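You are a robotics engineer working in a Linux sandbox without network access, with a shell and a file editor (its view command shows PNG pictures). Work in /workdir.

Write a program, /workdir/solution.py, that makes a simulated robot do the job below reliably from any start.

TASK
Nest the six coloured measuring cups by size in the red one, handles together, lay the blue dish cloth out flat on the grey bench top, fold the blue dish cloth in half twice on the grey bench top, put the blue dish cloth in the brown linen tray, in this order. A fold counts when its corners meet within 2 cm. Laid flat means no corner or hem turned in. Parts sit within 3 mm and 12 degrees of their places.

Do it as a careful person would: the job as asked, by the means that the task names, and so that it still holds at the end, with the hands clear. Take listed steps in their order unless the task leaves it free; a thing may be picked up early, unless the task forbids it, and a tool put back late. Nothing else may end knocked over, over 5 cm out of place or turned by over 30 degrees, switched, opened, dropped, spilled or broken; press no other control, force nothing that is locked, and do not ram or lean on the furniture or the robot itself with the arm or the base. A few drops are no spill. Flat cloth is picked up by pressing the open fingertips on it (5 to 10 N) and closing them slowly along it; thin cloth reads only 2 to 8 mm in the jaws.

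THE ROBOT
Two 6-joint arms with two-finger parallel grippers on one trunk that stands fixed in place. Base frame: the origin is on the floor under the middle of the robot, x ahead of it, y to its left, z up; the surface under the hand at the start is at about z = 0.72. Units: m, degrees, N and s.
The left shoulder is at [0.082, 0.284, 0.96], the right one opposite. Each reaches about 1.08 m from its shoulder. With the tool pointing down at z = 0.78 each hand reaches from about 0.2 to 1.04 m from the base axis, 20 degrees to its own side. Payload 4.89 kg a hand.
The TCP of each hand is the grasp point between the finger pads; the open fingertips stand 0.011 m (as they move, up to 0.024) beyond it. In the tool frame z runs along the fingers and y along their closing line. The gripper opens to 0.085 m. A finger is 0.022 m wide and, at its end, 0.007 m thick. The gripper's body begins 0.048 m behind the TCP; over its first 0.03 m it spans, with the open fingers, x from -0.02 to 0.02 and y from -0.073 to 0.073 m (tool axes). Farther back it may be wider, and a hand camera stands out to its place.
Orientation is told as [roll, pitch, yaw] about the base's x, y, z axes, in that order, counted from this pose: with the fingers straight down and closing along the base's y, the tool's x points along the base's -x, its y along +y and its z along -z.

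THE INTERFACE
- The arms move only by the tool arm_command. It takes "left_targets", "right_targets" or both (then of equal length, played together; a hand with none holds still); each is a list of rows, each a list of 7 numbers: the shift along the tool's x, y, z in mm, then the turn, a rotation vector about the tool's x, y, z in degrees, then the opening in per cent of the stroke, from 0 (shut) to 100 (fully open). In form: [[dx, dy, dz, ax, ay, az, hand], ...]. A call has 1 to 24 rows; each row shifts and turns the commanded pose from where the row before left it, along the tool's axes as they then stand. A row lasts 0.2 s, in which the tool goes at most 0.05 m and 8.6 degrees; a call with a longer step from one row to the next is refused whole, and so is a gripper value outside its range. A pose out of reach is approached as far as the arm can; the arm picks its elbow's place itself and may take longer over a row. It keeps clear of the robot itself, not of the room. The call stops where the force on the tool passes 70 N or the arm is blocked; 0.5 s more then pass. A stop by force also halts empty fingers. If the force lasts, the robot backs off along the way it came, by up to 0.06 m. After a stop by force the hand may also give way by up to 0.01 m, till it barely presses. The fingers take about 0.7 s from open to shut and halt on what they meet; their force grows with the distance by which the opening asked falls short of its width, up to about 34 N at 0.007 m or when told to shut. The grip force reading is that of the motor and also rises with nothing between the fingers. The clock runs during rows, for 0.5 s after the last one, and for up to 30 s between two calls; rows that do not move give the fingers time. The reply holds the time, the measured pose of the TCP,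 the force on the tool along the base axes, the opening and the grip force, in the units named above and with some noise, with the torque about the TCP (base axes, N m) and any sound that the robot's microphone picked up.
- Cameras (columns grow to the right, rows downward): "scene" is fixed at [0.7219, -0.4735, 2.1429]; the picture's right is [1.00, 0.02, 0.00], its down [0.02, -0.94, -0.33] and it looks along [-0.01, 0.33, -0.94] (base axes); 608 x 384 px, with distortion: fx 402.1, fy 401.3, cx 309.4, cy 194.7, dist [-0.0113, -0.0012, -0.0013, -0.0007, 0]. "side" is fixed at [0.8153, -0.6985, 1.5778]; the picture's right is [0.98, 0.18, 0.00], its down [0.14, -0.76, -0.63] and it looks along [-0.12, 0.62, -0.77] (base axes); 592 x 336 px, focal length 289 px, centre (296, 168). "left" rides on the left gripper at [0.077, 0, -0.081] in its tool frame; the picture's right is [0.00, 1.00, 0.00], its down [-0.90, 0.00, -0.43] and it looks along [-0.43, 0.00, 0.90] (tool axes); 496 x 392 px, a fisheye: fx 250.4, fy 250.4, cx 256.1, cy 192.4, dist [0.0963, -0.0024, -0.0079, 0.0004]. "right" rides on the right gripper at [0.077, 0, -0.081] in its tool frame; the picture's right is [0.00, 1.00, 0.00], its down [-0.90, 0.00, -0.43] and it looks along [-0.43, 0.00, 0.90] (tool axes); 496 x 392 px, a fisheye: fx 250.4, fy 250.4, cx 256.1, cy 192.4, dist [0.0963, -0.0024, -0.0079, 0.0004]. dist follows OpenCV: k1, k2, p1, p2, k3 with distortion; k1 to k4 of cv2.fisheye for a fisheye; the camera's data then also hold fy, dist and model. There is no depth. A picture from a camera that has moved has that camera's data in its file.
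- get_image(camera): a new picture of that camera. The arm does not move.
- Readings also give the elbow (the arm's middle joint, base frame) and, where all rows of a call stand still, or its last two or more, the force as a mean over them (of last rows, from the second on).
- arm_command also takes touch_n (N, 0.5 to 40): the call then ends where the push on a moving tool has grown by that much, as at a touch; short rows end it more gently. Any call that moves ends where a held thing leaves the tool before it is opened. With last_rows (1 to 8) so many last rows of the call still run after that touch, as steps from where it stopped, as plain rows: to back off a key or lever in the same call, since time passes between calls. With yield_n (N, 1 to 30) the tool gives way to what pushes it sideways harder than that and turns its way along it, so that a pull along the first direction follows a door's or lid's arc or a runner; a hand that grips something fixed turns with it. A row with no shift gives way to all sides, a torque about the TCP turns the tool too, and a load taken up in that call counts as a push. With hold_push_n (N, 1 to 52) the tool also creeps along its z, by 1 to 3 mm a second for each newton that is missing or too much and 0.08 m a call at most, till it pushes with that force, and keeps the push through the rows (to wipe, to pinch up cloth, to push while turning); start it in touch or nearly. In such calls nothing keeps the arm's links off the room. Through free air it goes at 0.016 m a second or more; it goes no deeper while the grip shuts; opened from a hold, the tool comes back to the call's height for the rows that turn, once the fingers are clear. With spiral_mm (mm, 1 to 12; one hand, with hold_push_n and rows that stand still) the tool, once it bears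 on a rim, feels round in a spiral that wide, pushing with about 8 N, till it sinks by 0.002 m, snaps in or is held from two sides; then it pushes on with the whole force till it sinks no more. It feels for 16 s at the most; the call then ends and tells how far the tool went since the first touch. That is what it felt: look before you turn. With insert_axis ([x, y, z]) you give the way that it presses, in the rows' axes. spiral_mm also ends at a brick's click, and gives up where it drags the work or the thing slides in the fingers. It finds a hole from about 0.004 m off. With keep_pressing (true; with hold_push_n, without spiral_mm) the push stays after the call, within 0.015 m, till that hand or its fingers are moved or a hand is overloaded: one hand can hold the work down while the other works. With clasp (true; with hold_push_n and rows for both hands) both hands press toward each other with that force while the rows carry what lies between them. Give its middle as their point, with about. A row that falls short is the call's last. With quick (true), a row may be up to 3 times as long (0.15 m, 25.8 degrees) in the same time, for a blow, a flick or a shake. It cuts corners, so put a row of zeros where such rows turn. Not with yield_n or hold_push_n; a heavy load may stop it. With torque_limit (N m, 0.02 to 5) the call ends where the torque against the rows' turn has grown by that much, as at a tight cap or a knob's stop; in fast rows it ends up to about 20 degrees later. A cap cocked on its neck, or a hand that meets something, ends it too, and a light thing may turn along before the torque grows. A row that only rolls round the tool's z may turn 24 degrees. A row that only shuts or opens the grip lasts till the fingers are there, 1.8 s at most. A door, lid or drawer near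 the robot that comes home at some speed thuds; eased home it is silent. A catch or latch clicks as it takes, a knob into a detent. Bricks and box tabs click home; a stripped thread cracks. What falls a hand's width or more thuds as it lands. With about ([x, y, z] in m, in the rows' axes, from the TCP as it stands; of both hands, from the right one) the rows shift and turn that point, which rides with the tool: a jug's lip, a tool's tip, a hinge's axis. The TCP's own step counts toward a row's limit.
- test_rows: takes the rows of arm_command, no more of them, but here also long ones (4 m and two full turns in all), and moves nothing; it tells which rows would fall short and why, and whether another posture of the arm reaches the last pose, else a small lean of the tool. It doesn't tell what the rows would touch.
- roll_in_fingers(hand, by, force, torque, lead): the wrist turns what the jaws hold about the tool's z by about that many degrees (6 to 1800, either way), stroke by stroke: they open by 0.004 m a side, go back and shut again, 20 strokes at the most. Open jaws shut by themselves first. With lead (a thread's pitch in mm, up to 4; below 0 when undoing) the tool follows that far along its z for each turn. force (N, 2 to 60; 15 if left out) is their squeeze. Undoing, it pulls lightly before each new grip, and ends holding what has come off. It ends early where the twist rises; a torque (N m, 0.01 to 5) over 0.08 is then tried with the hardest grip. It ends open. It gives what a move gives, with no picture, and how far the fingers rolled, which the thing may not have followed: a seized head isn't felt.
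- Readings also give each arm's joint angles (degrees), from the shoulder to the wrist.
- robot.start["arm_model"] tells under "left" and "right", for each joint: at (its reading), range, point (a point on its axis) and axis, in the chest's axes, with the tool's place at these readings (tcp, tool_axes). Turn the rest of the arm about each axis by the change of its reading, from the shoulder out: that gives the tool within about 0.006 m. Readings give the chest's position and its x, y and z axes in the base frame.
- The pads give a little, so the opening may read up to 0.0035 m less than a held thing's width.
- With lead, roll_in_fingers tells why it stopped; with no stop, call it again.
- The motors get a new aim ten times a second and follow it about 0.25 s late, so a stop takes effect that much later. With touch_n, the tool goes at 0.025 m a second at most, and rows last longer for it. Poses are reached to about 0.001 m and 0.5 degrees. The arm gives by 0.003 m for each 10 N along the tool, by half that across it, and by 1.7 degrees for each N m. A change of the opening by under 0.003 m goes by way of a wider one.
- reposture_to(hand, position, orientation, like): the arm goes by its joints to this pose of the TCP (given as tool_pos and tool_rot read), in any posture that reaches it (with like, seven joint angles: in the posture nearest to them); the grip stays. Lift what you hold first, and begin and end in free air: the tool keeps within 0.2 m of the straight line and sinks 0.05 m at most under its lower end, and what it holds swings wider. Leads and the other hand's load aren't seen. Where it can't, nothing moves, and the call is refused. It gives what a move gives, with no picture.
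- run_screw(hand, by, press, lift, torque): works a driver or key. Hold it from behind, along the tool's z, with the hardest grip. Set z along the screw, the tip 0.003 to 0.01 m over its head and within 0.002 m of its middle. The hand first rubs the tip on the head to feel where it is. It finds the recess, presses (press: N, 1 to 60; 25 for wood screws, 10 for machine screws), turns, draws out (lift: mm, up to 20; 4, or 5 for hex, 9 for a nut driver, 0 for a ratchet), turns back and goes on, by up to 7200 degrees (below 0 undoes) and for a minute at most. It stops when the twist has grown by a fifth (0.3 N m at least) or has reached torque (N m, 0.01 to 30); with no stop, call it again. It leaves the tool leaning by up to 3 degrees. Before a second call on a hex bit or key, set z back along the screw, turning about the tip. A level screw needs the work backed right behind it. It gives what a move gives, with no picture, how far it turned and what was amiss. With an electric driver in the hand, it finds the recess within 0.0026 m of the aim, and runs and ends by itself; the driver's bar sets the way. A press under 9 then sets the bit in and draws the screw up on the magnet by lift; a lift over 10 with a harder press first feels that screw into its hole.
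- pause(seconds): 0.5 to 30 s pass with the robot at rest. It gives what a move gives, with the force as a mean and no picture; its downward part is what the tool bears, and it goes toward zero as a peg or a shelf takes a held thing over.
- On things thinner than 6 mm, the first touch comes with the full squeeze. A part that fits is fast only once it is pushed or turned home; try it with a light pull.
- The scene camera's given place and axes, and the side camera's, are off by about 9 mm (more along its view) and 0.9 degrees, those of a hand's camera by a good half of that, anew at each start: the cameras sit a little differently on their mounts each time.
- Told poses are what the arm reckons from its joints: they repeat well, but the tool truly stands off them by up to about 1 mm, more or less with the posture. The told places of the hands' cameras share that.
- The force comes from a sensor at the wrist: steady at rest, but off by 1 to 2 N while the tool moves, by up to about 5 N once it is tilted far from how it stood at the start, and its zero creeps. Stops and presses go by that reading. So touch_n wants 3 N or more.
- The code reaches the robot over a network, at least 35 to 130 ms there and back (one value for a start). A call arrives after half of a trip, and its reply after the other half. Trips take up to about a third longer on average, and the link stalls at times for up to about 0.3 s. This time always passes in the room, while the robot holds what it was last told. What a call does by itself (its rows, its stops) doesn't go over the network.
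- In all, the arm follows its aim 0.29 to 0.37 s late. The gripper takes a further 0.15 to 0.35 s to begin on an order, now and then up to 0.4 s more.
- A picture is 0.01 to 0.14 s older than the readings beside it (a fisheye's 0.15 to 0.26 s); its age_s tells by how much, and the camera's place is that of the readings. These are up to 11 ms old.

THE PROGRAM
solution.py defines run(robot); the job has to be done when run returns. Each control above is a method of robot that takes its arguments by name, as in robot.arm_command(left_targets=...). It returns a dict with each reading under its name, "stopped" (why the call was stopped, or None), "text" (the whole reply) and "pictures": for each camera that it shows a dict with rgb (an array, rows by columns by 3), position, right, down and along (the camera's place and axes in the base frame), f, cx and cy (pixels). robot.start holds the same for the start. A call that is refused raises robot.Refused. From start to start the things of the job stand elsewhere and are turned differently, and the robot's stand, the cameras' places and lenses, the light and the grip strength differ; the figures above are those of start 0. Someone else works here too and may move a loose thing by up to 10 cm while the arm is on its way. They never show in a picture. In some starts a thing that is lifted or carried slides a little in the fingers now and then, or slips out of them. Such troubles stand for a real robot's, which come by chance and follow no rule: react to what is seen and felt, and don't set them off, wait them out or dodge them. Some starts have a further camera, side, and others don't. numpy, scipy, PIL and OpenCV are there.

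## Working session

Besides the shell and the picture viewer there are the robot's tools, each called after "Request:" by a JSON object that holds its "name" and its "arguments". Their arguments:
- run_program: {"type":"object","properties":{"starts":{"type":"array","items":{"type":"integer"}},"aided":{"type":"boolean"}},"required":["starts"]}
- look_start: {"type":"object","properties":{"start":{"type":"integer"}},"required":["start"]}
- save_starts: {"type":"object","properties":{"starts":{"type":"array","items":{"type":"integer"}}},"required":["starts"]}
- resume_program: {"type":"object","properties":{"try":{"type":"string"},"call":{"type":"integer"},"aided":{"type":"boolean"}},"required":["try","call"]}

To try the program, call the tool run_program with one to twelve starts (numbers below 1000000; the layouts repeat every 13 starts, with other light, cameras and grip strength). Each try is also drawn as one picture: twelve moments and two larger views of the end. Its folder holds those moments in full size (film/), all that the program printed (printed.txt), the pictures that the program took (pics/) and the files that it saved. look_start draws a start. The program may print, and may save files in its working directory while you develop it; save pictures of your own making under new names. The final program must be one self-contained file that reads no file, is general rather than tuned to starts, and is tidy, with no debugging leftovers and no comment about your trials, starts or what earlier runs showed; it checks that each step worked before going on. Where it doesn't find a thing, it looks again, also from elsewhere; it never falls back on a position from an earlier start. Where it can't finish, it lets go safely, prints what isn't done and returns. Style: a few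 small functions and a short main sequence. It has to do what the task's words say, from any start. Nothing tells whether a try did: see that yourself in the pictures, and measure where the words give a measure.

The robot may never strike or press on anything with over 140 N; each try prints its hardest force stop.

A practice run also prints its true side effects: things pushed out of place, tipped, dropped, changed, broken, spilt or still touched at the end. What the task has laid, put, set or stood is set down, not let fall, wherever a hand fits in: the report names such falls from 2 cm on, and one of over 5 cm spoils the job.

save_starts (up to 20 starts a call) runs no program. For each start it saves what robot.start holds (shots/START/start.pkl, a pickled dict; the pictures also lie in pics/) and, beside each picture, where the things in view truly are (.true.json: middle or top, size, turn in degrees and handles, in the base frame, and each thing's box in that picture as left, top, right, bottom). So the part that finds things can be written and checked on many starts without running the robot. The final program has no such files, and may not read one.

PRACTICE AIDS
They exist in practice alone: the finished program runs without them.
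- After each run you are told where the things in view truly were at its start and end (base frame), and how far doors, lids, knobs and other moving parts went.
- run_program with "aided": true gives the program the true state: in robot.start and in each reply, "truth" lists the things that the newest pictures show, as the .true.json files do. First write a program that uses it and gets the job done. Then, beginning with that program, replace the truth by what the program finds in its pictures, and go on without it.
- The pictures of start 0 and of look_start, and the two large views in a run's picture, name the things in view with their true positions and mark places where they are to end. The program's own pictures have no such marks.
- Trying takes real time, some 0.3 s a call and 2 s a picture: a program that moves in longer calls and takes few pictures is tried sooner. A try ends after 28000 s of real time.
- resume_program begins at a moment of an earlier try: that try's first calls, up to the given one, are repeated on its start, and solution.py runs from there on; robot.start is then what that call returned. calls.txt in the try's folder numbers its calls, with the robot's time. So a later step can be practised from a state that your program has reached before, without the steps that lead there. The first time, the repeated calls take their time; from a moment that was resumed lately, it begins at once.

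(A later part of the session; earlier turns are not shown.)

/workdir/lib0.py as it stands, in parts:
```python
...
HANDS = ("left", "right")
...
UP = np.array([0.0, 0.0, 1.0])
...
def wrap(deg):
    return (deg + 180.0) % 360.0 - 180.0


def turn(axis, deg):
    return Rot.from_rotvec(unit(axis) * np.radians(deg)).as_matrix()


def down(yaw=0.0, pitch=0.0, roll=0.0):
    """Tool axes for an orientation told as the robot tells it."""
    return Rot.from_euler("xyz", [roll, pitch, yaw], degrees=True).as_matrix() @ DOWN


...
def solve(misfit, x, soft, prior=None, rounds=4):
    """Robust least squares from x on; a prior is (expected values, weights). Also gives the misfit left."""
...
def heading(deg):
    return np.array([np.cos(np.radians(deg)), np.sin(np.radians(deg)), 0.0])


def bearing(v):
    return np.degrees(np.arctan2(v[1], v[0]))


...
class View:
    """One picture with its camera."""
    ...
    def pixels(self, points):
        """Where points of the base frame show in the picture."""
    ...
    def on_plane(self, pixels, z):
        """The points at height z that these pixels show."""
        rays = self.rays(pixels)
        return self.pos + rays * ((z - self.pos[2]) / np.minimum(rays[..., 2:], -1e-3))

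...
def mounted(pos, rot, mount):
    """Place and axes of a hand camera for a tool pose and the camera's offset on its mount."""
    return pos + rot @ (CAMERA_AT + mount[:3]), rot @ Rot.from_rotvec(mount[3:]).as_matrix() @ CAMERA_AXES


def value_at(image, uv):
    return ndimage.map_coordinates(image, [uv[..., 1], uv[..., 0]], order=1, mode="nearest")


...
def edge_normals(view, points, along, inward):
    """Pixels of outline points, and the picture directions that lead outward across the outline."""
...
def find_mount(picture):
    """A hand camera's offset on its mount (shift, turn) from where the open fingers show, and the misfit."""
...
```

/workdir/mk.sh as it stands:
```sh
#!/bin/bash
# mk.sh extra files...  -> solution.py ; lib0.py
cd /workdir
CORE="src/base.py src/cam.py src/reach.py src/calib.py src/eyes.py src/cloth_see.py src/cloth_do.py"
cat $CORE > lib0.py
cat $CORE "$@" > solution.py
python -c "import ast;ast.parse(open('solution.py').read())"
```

View /workdir/view/a.png

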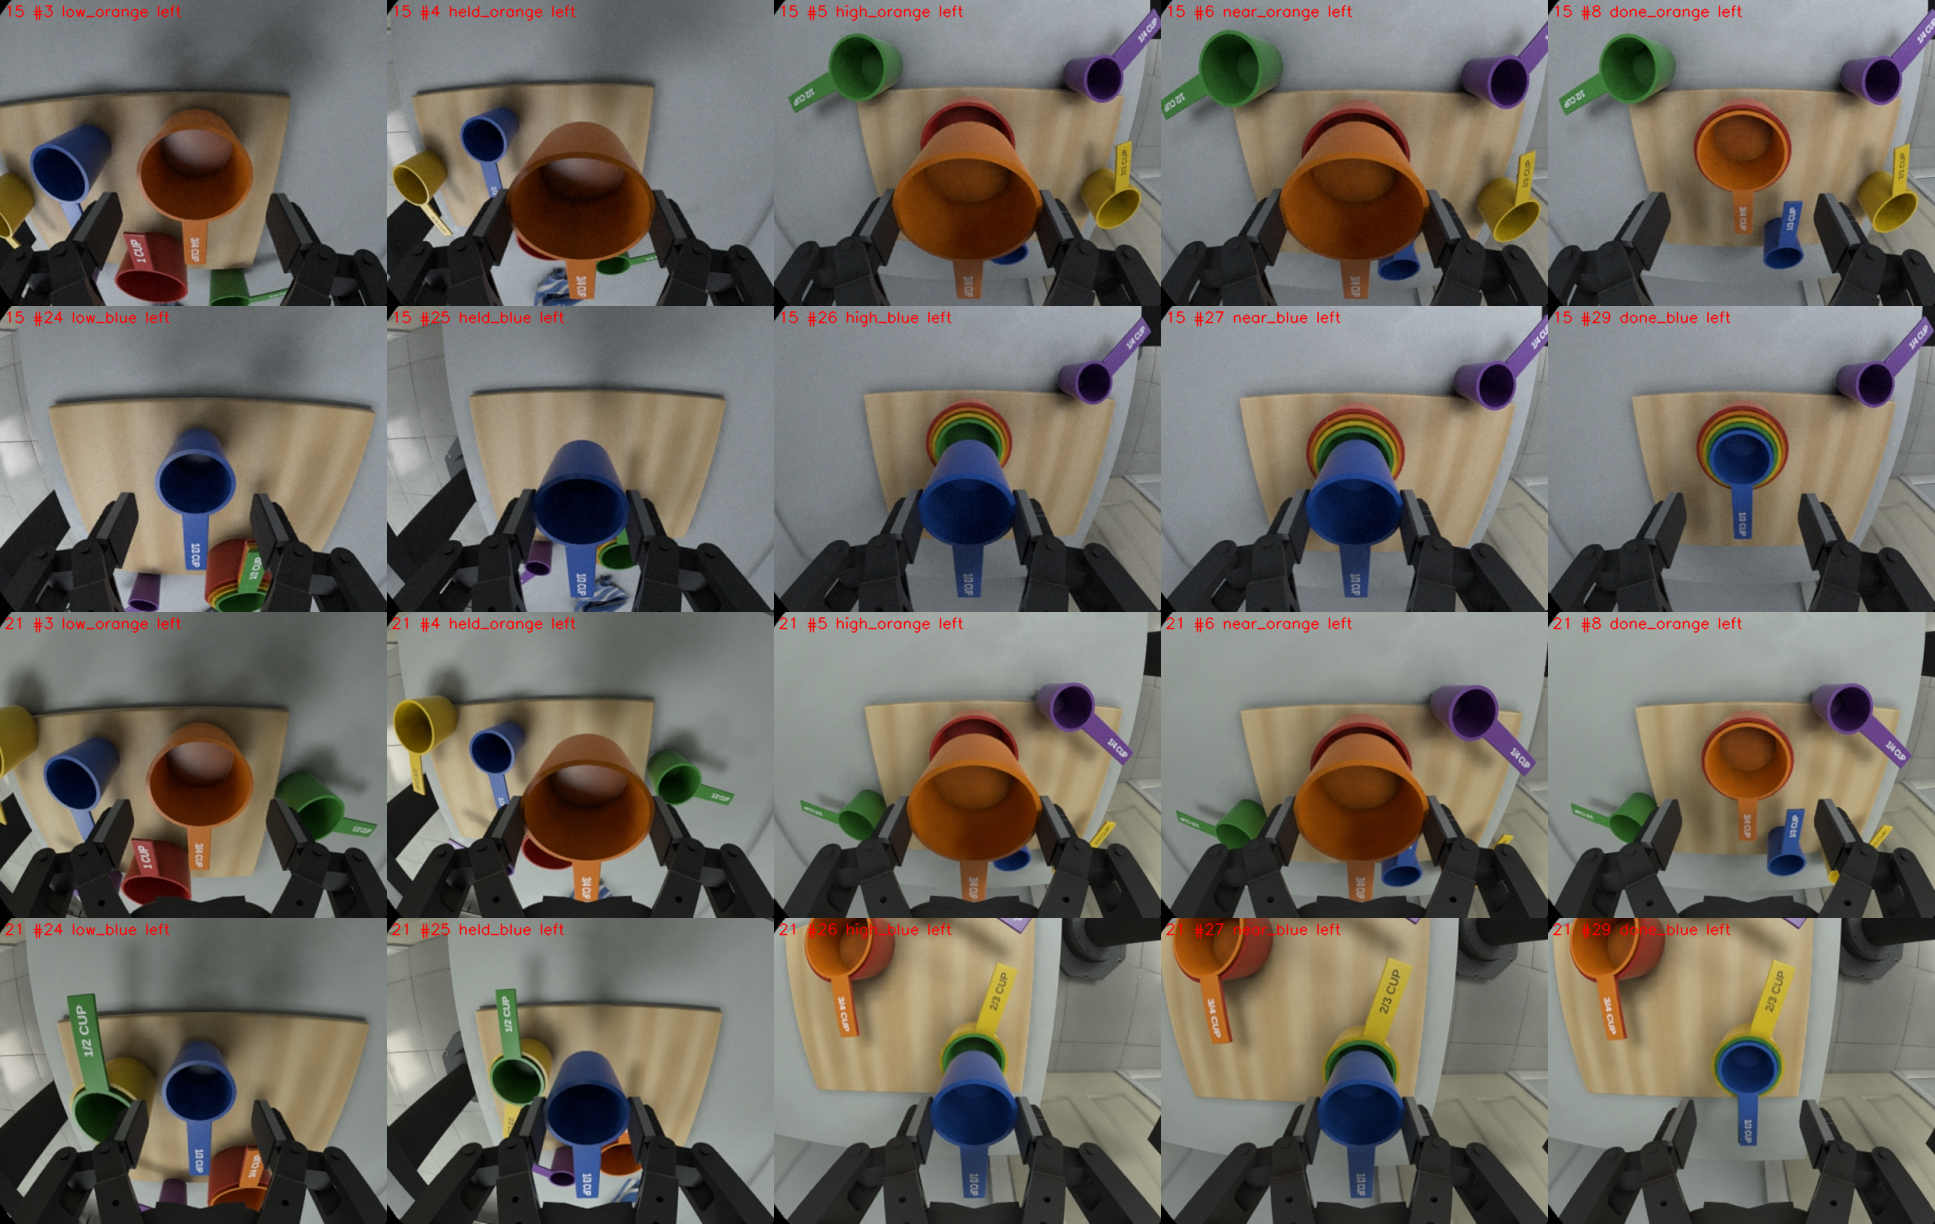

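```bash
cd /workdir
cat > data.py <<'E'
"""Offline picture sets with truth."""
import pickle,json,glob
from lib0 import *
def start_view(n,cam='left'):
    S=pickle.load(open(f'shots/{n}/start.pkl','rb')); p=S['pictures'][cam]; v=View(p)
    if cam in HANDS:
        ro=S[cam+'_tool_rot']; v.pos,v.axes=mounted(np.array(S[cam+'_tool_pos']),down(ro[2],ro[1],ro[0]),find_mount(p)[0])
    T={}
    for f in glob.glob(f'shots/{n}/pics/*.true.json'):
        for t in json.load(open(f))['things']: T[t['name']]=t
    return v,T
def run_views(run):
    for i,(tag,cam,r) in enumerate(pickle.load(open('runs/'+run+'/log.pkl','rb'))):
        v=View(r['pictures'][cam])
        if 'mount' in r:
            ro=r[cam+'_tool_rot']; v.pos,v.axes=mounted(np.array(r[cam+'_tool_pos']),down(ro[2],ro[1],ro[0]),r['mount'][0])
        yield i,tag,cam,v,{t['name']:t for t in r.get('truth',[])},r
def true_rim(t):
    p=np.array(t['centre'])-(t['size'][0]-t['size'][1])/2*heading(t['yaw']); p[2]+=0.028
    return p
NAMES='red orange yellow green blue purple'.split()
E
python - <<'E'
from data import *
def chroma(rgb):
    L=np.log(cv2.GaussianBlur(rgb.astype(np.float32),(0,0),0.7)+6); c=L-L.mean(2,keepdims=True)
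    s=c[::4,::4].reshape(-1,3); ok=(np.abs(s).max(1)<0.2)&(L[::4,::4].mean(2).ravel()>4); c=c-np.median(s[ok],0)
    a=(2*c[...,0]-c[...,1]-c[...,2])/2; b=(c[...,1]-c[...,2])*0.866
    return np.degrees(np.arctan2(b,a)),np.hypot(a,b)
R={}
sets=[start_view(n) for n in range(20)]+[(v,T) for run in ('019_start15','019_start21') for i,tag,cam,v,T,r in run_views(run) if tag in('over','pre_orange','low_orange')]
for v,T in sets:
    H,S=chroma(v.rgb)
    def add(k,pts):
        uv=v.pixels(pts); ok=(uv[:,0]>5)&(uv[:,0]<490)&(uv[:,1]>5)&(uv[:,1]<225)
        if ok.sum()>len(pts)*0.8:
            u=uv[ok].round().astype(int); h=H[u[:,1],u[:,0]]; h=np.where(h<-60,h+360,h); s=S[u[:,1],u[:,0]]
            R.setdefault(k,[]).append([*np.percentile(h,[15,50,85]),*np.percentile(s,[15,50,85])])
    for n in NAMES:
        t=T.get(n+' nesting cup')
        if t and not t['tilt']:
            p=true_rim(t); r=t['size'][1]/2
            add(n,np.array([p+r*f*heading(a) for a in range(0,360,15) for f in (0.3,0.6,0.85)]))
            add(n+'_h',np.array([p+d*heading(t['yaw'])+s*heading(t['yaw']+90) for d in np.linspace(r+0.003,0.093,8) for s in (-0.006,0.006)]))
    b=np.array(T['drying board']['centre'])
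    add('board',np.array([b+[x,y,0.006] for x in np.linspace(-.11,.11,12) for y in np.linspace(-.03,.0,4)]))
np.set_printoptions(precision=2,suppress=True,linewidth=200)
for k,a in R.items():
    a=np.array(a); print(k.ljust(9),len(a),'hue lo/med range/hi',a[:,0].min().round(),np.percentile(a[:,1],[0,50,100]).round(),a[:,2].max().round(),'sat',a[:,3].min().round(2),np.percentile(a[:,4],[0,50,100]),a[:,5].max().round(2))
E
```

```text
red       13 hue lo/med range/hi -3.0 [-1.  4.  5.] 9.0 sat 0.32 [0.47 1.44 1.59] 1.9
red_h     14 hue lo/med range/hi 0.0 [ 2.  4. 16.] 29.0 sat 0.36 [0.43 0.77 1.  ] 1.08
orange    9 hue lo/med range/hi 13.0 [27. 35. 41.] 43.0 sat 0.41 [1.35 1.68 1.99] 2.26
orange_h  8 hue lo/med range/hi 28.0 [32. 35. 36.] 39.0 sat 0.66 [0.93 1.1  1.25] 1.4
blue      21 hue lo/med range/hi 208.0 [211. 217. 225.] 231.0 sat 0.45 [0.71 1.26 1.38] 1.48
blue_h    21 hue lo/med range/hi 12.0 [214. 221. 231.] 255.0 sat 0.07 [0.15 0.58 0.86] 1.0
purple    21 hue lo/med range/hi 267.0 [274. 280. 285.] 287.0 sat 0.18 [0.44 0.83 0.94] 1.07
purple_h  21 hue lo/med range/hi -52.0 [141. 274. 283.] 293.0 sat 0.17 [0.18 0.32 0.52] 0.61
board     15 hue lo/med range/hi 8.0 [34. 35. 37.] 217.0 sat 0.23 [0.32 0.35 0.39] 0.73
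yellow    15 hue lo/med range/hi 44.0 [48. 53. 54.] 55.0 sat 0.54 [0.99 1.59 2.36] 2.56
yellow_h  14 hue lo/med range/hi 49.0 [50. 52. 54.] 54.0 sat 0.59 [0.73 1.18 1.36] 1.53
green     4 hue lo/med range/hi 104.0 [107. 108. 111.] 117.0 sat 0.46 [0.77 0.87 0.98] 1.1
green_h   1 hue lo/med range/hi 110.0 [112. 112. 112.] 113.0 sat 0.37 [0.47 0.47 0.47] 0.55
```

```bash
cd /workdir; cat > src/cup_see.py <<'E'


Kind = namedtuple("Kind", "radius hue spread vivid")   # vivid: the least saturation of its colour
CUPS = {"red": Kind(0.043, 4, 15, 0.42), "orange": Kind(0.039, 32, 13, 0.68), "yellow": Kind(0.035, 57, 13, 0.58),
        "green": Kind(0.031, 110, 34, 0.3), "blue": Kind(0.027, 220, 26, 0.3), "purple": Kind(0.023, 282, 32, 0.19)}
CUP_HEIGHT, WALL, NEST_STEP = 0.056, 0.003, 0.004
HANDLE = np.array([0.098, 0.009, 0.003])               # reach from the cup's axis, half width, thickness
Cup = namedtuple("Cup", "name rim axes fit")           # axes: x along the handle, z out of the mouth
ROUND = np.stack([heading(a) for a in np.arange(3.75, 360, 7.5)])


def ramp(x, width):
    return np.clip(x / width + 0.5, 0, 1)


class Colours:
    """Hue, saturation and light of a picture, with its colour cast taken out."""

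    def __init__(self, view):
        self.view = view
        self.logs = np.log(cv2.GaussianBlur(view.rgb.astype(np.float32), (0, 0), 0.7) + 6)
        self.light = self.logs.mean(axis=2)
        tint = self.logs - self.light[..., None]
        pale = (np.abs(tint).max(axis=2) < 0.2) & (self.light > np.median(self.light) - 0.5)
        red, green, blue = np.moveaxis(tint - (np.median(tint[pale], axis=0) if pale.any() else 0), 2, 0)
        chroma = red - (green + blue) / 2 + 0.866j * (green - blue)
        self.hue, self.vivid = np.angle(chroma, deg=True), np.abs(chroma)
        self.black = ramp(np.percentile(self.light, 80) - 0.6 - self.light, 0.2) * ramp(0.25 - self.vivid, 0.1)

    def like(self, hue, spread, vivid):
        return ramp(spread - np.abs(wrap(self.hue - hue)), spread / 2) * ramp(self.vivid - vivid, vivid / 2)


def cup_parts(cup):
    """Points that span the cup's body, and its handle."""
    ring = ROUND[::2] * CUPS[cup.name].radius
    tab = np.array([[x, y, z] for x in (ring[0, 0], HANDLE[0]) for y in (-HANDLE[1], HANDLE[1]) for z in (0, -HANDLE[2])])
    return [cup.rim + part @ cup.axes.T for part in (np.vstack([ring, ring - CUP_HEIGHT * UP]), tab)]


def silhouette(view, cup, shrink=1):
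    canvas = np.zeros(np.array(view.rgb.shape[:2]) // shrink, np.uint8)
    for part in cup_parts(cup):
        cv2.fillConvexPoly(canvas, cv2.convexHull((view.pixels(part) * 8 / shrink).astype(np.int32)), 1, shift=3)
    return canvas > 0


def cup_outline(cup, eye, nested):
    """The cup's edges as seen from the eye, in its own frame: points, ways along and into it, and which are the mouth's."""
    radius = CUPS[cup.name].radius
    eye = (eye - cup.rim) @ cup.axes
    front, tangent = ROUND @ eye > radius, np.cross(UP, ROUND)
    rim = (~front if eye[2] > 0 else front) & ((ROUND[:, 0] < 0) | (np.abs(ROUND[:, 1]) * radius > HANDLE[1] + 0.002))
    foot = (front if eye[2] > -CUP_HEIGHT else ~front) & (not nested)
    edges = [(radius * way, along, -way, 0) for way, along in zip(ROUND[rim], tangent[rim])]
    edges += [(radius * way - CUP_HEIGHT * UP, along, -way * (eye[2] < -CUP_HEIGHT) + UP * (way @ eye > radius), 0)
              for way, along in zip(ROUND[foot], tangent[foot])]
    if eye[2] > 0:
        edges += [((radius - WALL) * way, along, way, 1) for way, along in zip(ROUND, tangent)]
    for side in (1, -1):
        if np.hypot(*eye[:2]) > 1.1 * radius and not nested:
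            way = heading(bearing(eye) + side * np.degrees(np.arccos(radius / np.hypot(*eye[:2]))))
            edges += [(radius * way - depth * UP, UP, -way, 0) for depth in np.linspace(0.008, CUP_HEIGHT - 0.008, 5)]
        low = HANDLE[2] * ((side * eye[1] > HANDLE[1]) == (eye[2] > 0))
        edges += [([x, side * HANDLE[1], -low], [1, 0, 0], [0, -side, 0], 0)
                  for x in np.linspace(radius + 0.008, HANDLE[0] - 0.004, 7)]
        low = HANDLE[2] * ((eye[0] > HANDLE[0]) == (eye[2] > 0))
        edges += [([HANDLE[0], side * y, -low], [0, 1, 0], [-1, 0, 0], 0) for y in (0.002, 0.005)]
    return [np.array(column, float) for column in zip(*edges)]


def moved(cup, x):
    return cup._replace(rim=cup.rim + x[:3], axes=Rot.from_rotvec(x[3:]).as_matrix() @ cup.axes)


def find_edges(colours, like, uv, normal, mouth, span):
    """How far along each normal the cup's edge shows, and how clear it is."""
    steps = np.arange(-span - 2, span + 2.1, 0.5)
    places = uv[:, None] + steps[:, None] * normal[:, None]
    slopes = np.stack([np.gradient(value_at(colours.logs[..., c], places), axis=1) for c in range(3)]) * 2
    own, black = value_at(like, places), value_at(colours.black, places)
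    outer = np.linalg.norm(slopes, axis=0)[:, 4:-4] * own[:, :-8] * (1 - own[:, 8:]) * (1 - black[:, 8:])
    inner = np.maximum(-slopes.mean(axis=0), 0)[:, 4:-4] * 1.7 * np.maximum(own[:, :-8], own[:, 8:]) * (1 - black[:, 8:])
    steps, clear = steps[4:-4], np.where(mouth[:, None] > 0, inner, outer)
    peak = steps[np.argmax(clear * np.exp(-0.5 * (steps / span) ** 2), axis=1)]
    near = clear * (np.abs(steps - peak[:, None]) <= 1.5)
    top = np.maximum(near - 0.5 * near.max(axis=1, keepdims=True), 1e-9)
    return top @ steps / top.sum(axis=1), np.clip(near.max(axis=1) / 0.06, 0, 1)


def refine_cup(colours, cup, spans=(8, 5, 3, 2), upright=False, nested=False, hidden=None):
    """The cup's pose fitted to the edges near it; fit is the share of its outline that the picture bears out."""
    view, like = colours.view, colours.like(*CUPS[cup.name][1:])
    blind = cv2.dilate(((colours.black > 0.5) | (False if hidden is None else hidden)).astype(np.float32), np.ones((3, 3)))
    blind[[0, 1, -2, -1]] = blind[:, [0, 1, -2, -1]] = 1
    weights = np.array([100, 100, 100, 8 + 3e3 * upright, 8 + 3e3 * upright, 3])
    if upright:
        cup = cup._replace(axes=turn(UP, bearing(cup.axes[:, 0])))
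    for span in spans:
        points, along, inward, mouth = cup_outline(cup, view.pos, nested)
        uv, normal = edge_normals(view, cup.rim + points @ cup.axes.T, along @ cup.axes.T, inward @ cup.axes.T)
        off, clear = find_edges(colours, like, uv, normal, mouth, span)
        shown = value_at(blind, uv + normal * 2) + value_at(blind, uv) < 0.5

        def misfit(x):
            trial = moved(cup, x)
            return (np.sum((view.pixels(trial.rim + points @ trial.axes.T) - uv) * normal, axis=1) - off) * clear * shown

        x, left = solve(misfit, np.zeros(6), 0.25 * span, (np.zeros(6), weights), rounds=3)
        cup = moved(cup, x)
    return cup._replace(fit=np.sum(clear * shown * (np.abs(left) < 0.9)) / max(shown.sum(), 30))


def cup_postures():
    """Axes of the ways in which a cup may rest: upright, leaning, lying or upside down."""
    leans = [(0, 0), (180, 0)] + [(tilt, way) for tilt in (20, 40) for way in range(0, 360, 45)]
    leans += [(90, way) for way in (-68, 68, 180)]
    return [turn(UP, yaw) @ turn(heading(way + 90), tilt) for yaw in range(0, 360, 15) for tilt, way in leans]


def find_cup(colours, name, bench_z):
    """Searches the whole picture for a cup; gives the best fit, or None."""
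    view, radius = colours.view, CUPS[name].radius
    mask = cv2.morphologyEx((colours.like(*CUPS[name][1:]) > 0.5).astype(np.uint8), cv2.MORPH_OPEN, np.ones((2, 2)))
    labels, count = ndimage.label(ndimage.binary_fill_holes(cv2.morphologyEx(mask, cv2.MORPH_CLOSE, np.ones((3, 3)))))
    depth, found = ndimage.distance_transform_edt(labels), []
    for label in 1 + np.argsort(-np.bincount(labels.ravel())[1:])[:4]:
        blob = depth * (labels == label)
        middle = view.on_plane(np.argwhere(blob > 0.9 * blob.max()).mean(axis=0)[::-1], bench_z + 0.036)
        if not 0.6 < blob.max() * np.linalg.norm(middle - view.pos) / view.focal[0] / radius < 1.6:
            continue
        shrink = int(max(1, blob.max() // 10))
        rows, cols = np.array(blob.shape) // shrink * shrink
        seen, known = blob[:rows:shrink, :cols:shrink] > 0, colours.black[:rows:shrink, :cols:shrink] < 0.5

        def overlap(cup):
            shape = silhouette(view, cup, shrink)
            return np.count_nonzero(shape & seen) / np.count_nonzero((shape & known) | seen)

        guesses = sorted((Cup(name, middle + CUP_HEIGHT / 2 * axes[:, 2], axes, 0) for axes in cup_postures()), key=overlap)
        for least, most in ((0.99, 2), (0.85, 0.99), (0.5, 0.85), (-0.5, 0.5), (-2, -0.5)):
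            guess = [g for g in guesses if least < g.axes[2, 2] < most][-1]
            cup = refine_cup(colours, guess, np.maximum(blob.max() * np.array([0.3, 0.2, 0.15, 0.1, 0.05, 0]), 2).round())
            found.append((cup.fit + overlap(cup) + 0.05 * cup.axes[2, 2], cup))
    return max(found, key=lambda entry: entry[0])[1] if found else None


def tilt_of(cup):
    return np.degrees(np.arccos(np.clip(cup.axes[2, 2], -1, 1)))
E
sed -i 's#src/cloth_see.py#src/cup_see.py src/cloth_see.py#' mk.sh; ./mk.sh src/dbg.py src/exp14.py
cat >> data.py <<'E'
def draw_cup(im,v,cup,nested=False,S=1):
    pts,_,_,m=cup_outline(cup,v.pos,nested)
    for p,k in zip(v.pixels(cup.rim+pts@cup.axes.T),m): cv2.circle(im,tuple(((p+0.5)*S-0.5).round().astype(int)),1,(255,255,0) if k else (255,255,255),-1)
E
cat > t_cup.py <<'E'
from data import *
import time,sys
np.set_printoptions(precision=1,suppress=True,linewidth=200)
for run in sys.argv[1:]:
  for i,tag,cam,v,T,r in run_views(run):
    if tag[:3] in('pre','low','ove','hel'):
        C=Colours(v)
        for n in (NAMES if tag=='over' else [tag.split('_')[1]]):
            t0=time.time(); t=T.get(n+' nesting cup')
            c=find_cup(C,n,0.72 if tag[:3]!='hel' else true_rim(t)[2]-0.064)
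            if c is None or t is None: print(run,i,tag,n,c,t); continue
            print(run[-2:],i,tag,n,'fit %.2f'%c.fit,(c.rim-true_rim(t))*1000,'yaw %.1f tilt %.1f'%(wrap(bearing(c.axes[:,0])-t['yaw']),tilt_of(c)),t['tilt'],'%.1fs'%(time.time()-t0))
E
python t_cup.py 019_start15 019_start21
```

```text
15 0 over red fit 0.74 [  2.4  -2.1 -16. ] yaw -0.6 tilt 3.0 0 0.2s
15 0 over orange fit 0.89 [  4.2   2.5 -16.9] yaw -0.1 tilt 6.8 0 0.2s
15 0 over yellow fit 0.86 [ 0.7  0.  -0.9] yaw 1.1 tilt 4.7 0 0.2s
15 0 over green fit 0.66 [ 10.8 -13.1 -34.8] yaw 5.6 tilt 20.7 0 0.2s
15 0 over blue fit 0.85 [ -1.    5.3 -29.8] yaw -0.6 tilt 12.5 0 0.3s
15 0 over purple fit 0.81 [-21.3 -26.9 -77.9] yaw -1.2 tilt 18.3 0 0.2s
019_start15 2 pre_orange orange None {'name': 'orange nesting cup', 'centre': [0.727, 0.442, 0.76], 'size': [0.137, 0.078, 0.056], 'yaw': -90.0, 'tilt': 0, 'foot_top_z': [0.732, 0.788]}
15 3 low_orange orange fit 0.39 [ 1.7  0.8 -4.6] yaw -1.5 tilt 6.1 0 0.2s
15 4 held_orange orange fit 0.48 [-1.  -9.  -2.9] yaw 2.2 tilt 6.2 0 0.2s
019_start15 9 pre_yellow yellow None {'name': 'yellow nesting cup', 'centre': [0.491, 0.374, 0.76], 'size': [0.133, 0.07, 0.056], 'yaw': -71.0, 'tilt': 0, 'foot_top_z': [0.732, 0.788]}
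15 10 low_yellow yellow fit 0.58 [ 2.7 -2.5 -4.8] yaw -0.2 tilt 2.6 0 0.1s
15 11 held_yellow yellow fit 0.50 [-0.   0.3 -3.4] yaw 0.0 tilt 7.0 0 0.2s
019_start15 16 pre_green green None {'name': 'green nesting cup', 'centre': [0.808, 0.251, 0.748], 'size': [0.129, 0.062, 0.056], 'yaw': 16.0, 'tilt': 0, 'foot_top_z': [0.72, 0.776]}
15 17 low_green green fit 0.61 [-3.5  0.9 -8. ] yaw -2.2 tilt 6.6 0 0.2s
15 18 held_green green fit 0.34 [ -6.   -0.6 -10. ] yaw -2.2 tilt 9.0 0 0.2s
15 23 pre_blue blue fit 0.60 [  0.7  -3.4 -13. ] yaw -0.2 tilt 5.8 0 0.3s
15 24 low_blue blue fit 0.33 [ -0.9 -11.6 -14.1] yaw 1.4 tilt 4.3 0 0.2s
15 25 held_blue blue fit 0.46 [-0.  -1.7 -3.6] yaw -0.1 tilt 3.6 0 0.2s
15 30 pre_purple purple fit 0.61 [ -2.4  -1.3 -10.7] yaw 0.9 tilt 5.6 0 0.2s
15 31 low_purple purple fit 0.39 [-31.6 -28.5 -36.7] yaw 10.4 tilt 124.9 0 0.2s
15 32 held_purple purple fit 0.34 [-14.4 -17.3 -16.1] yaw 2.4 tilt 12.7 0 0.1s
21 0 over red fit 0.85 [ -0.6  -3.6 -79. ] yaw -1.4 tilt 177.8 0 0.2s
21 0 over orange fit 0.92 [ -0.    3.9 -19.5] yaw 1.7 tilt 10.7 0 0.2s
21 0 over yellow fit 0.87 [-10.6   6.  -21.8] yaw 0.5 tilt 4.1 0 0.2s
21 0 over green fit 0.87 [  6.5   2.1 -21.5] yaw -0.2 tilt 6.1 0 0.2s
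21 0 over blue fit 0.81 [ -4.9   6.2 -29.6] yaw -1.0 tilt 14.3 0 0.3s
21 0 over purple fit 0.65 [-12.3 -14.8 -50.6] yaw 1.4 tilt 16.2 0 0.2s
019_start21 2 pre_orange orange None {'name': 'orange nesting cup', 'centre': [0.727, 0.342, 0.76], 'size': [0.137, 0.078, 0.056], 'yaw': -90.0, 'tilt': 0, 'foot_top_z': [0.732, 0.788]}
21 3 low_orange orange fit 0.51 [ 0.4 -0.2 -4.7] yaw -1.9 tilt 4.4 0 0.2s
21 4 held_orange orange fit 0.44 [ -0.2 -10.7  -4.4] yaw -0.1 tilt 8.4 0 0.2s
019_start21 9 pre_yellow yellow None {'name': 'yellow nesting cup', 'centre': [0.509, 0.376, 0.76], 'size': [0.133, 0.07, 0.056], 'yaw': -108.0, 'tilt': 0, 'foot_top_z': [0.732, 0.788]}
21 10 low_yellow yellow fit 0.70 [-1.2 -5.7 -7.1] yaw 0.3 tilt 1.4 0 0.1s
21 11 held_yellow yellow fit 0.41 [-14.2 -50.8 -51.5] yaw -12.3 tilt 109.4 0 0.2s
21 16 pre_green green fit 0.78 [ 0.1  0.6 -1.2] yaw -0.1 tilt 1.7 0 0.2s
21 17 low_green green fit 0.77 [ 0.3  0.4 -0.6] yaw 0.7 tilt 0.8 0 0.2s
21 18 held_green green fit 0.52 [-2.1  0.6 -3.5] yaw 1.3 tilt 2.8 0 0.2s
21 23 pre_blue blue fit 0.61 [ -0.2  -1.7 -10.2] yaw 0.3 tilt 3.6 0 0.2s
21 24 low_blue blue fit 0.72 [-0.4  0.  -2.4] yaw 0.5 tilt 0.6 0 0.2s
21 25 held_blue blue fit 0.46 [ 0.2 -1.7 -4.2] yaw 0.2 tilt 3.5 0 0.2s
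21 30 pre_purple purple fit 0.78 [-1.4  1.3 -6.2] yaw 0.0 tilt 4.6 0 0.1s
21 31 low_purple purple fit 0.62 [-2.2  1.1 -4.6] yaw -0.1 tilt 5.0 0 0.1s
21 32 held_purple purple fit 0.52 [-4.1  2.4 -5.9] yaw 0.3 tilt 4.4 0 0.2s
```

```bash
cd /workdir; ls; cat mk.sh; wc -l src/*.py
```

```text
data.py
lib0.py
logsheet.py
mk.sh
mock.py
pics
row.py
runs
sheet.py
shots
solution.py
src
start0
t_cup.py
tops.py
view
zoom.py
#!/bin/bash
# mk.sh extra files...  -> solution.py ; lib0.py
cd /workdir
CORE="src/base.py src/cam.py src/reach.py src/calib.py src/eyes.py src/cup_see.py src/cloth_see.py src/cloth_do.py"
cat $CORE > lib0.py
cat $CORE "$@" > solution.py
python -c "import ast;ast.parse(open('solution.py').read())"
  134 src/base.py
   65 src/calib.py
   51 src/cam.py
  126 src/cloth_do.py
  113 src/cloth_see.py
  149 src/cup_see.py
   54 src/dbg.py
   56 src/exp1.py
    6 src/exp10.py
   23 src/exp10h.py
   12 src/exp11.py
   25 src/exp12.py
   34 src/exp13.py
   34 src/exp14.py
   66 src/exp2.py
  106 src/exp3.py
   61 src/exp4.py
   72 src/exp5.py
   29 src/exp6.py
   34 src/exp7.py
   17 src/exp7h.py
   16 src/exp8.py
    8 src/exp9.py
   32 src/exph.py
   39 src/eyes.py
   65 src/reach.py
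 1427 total
```

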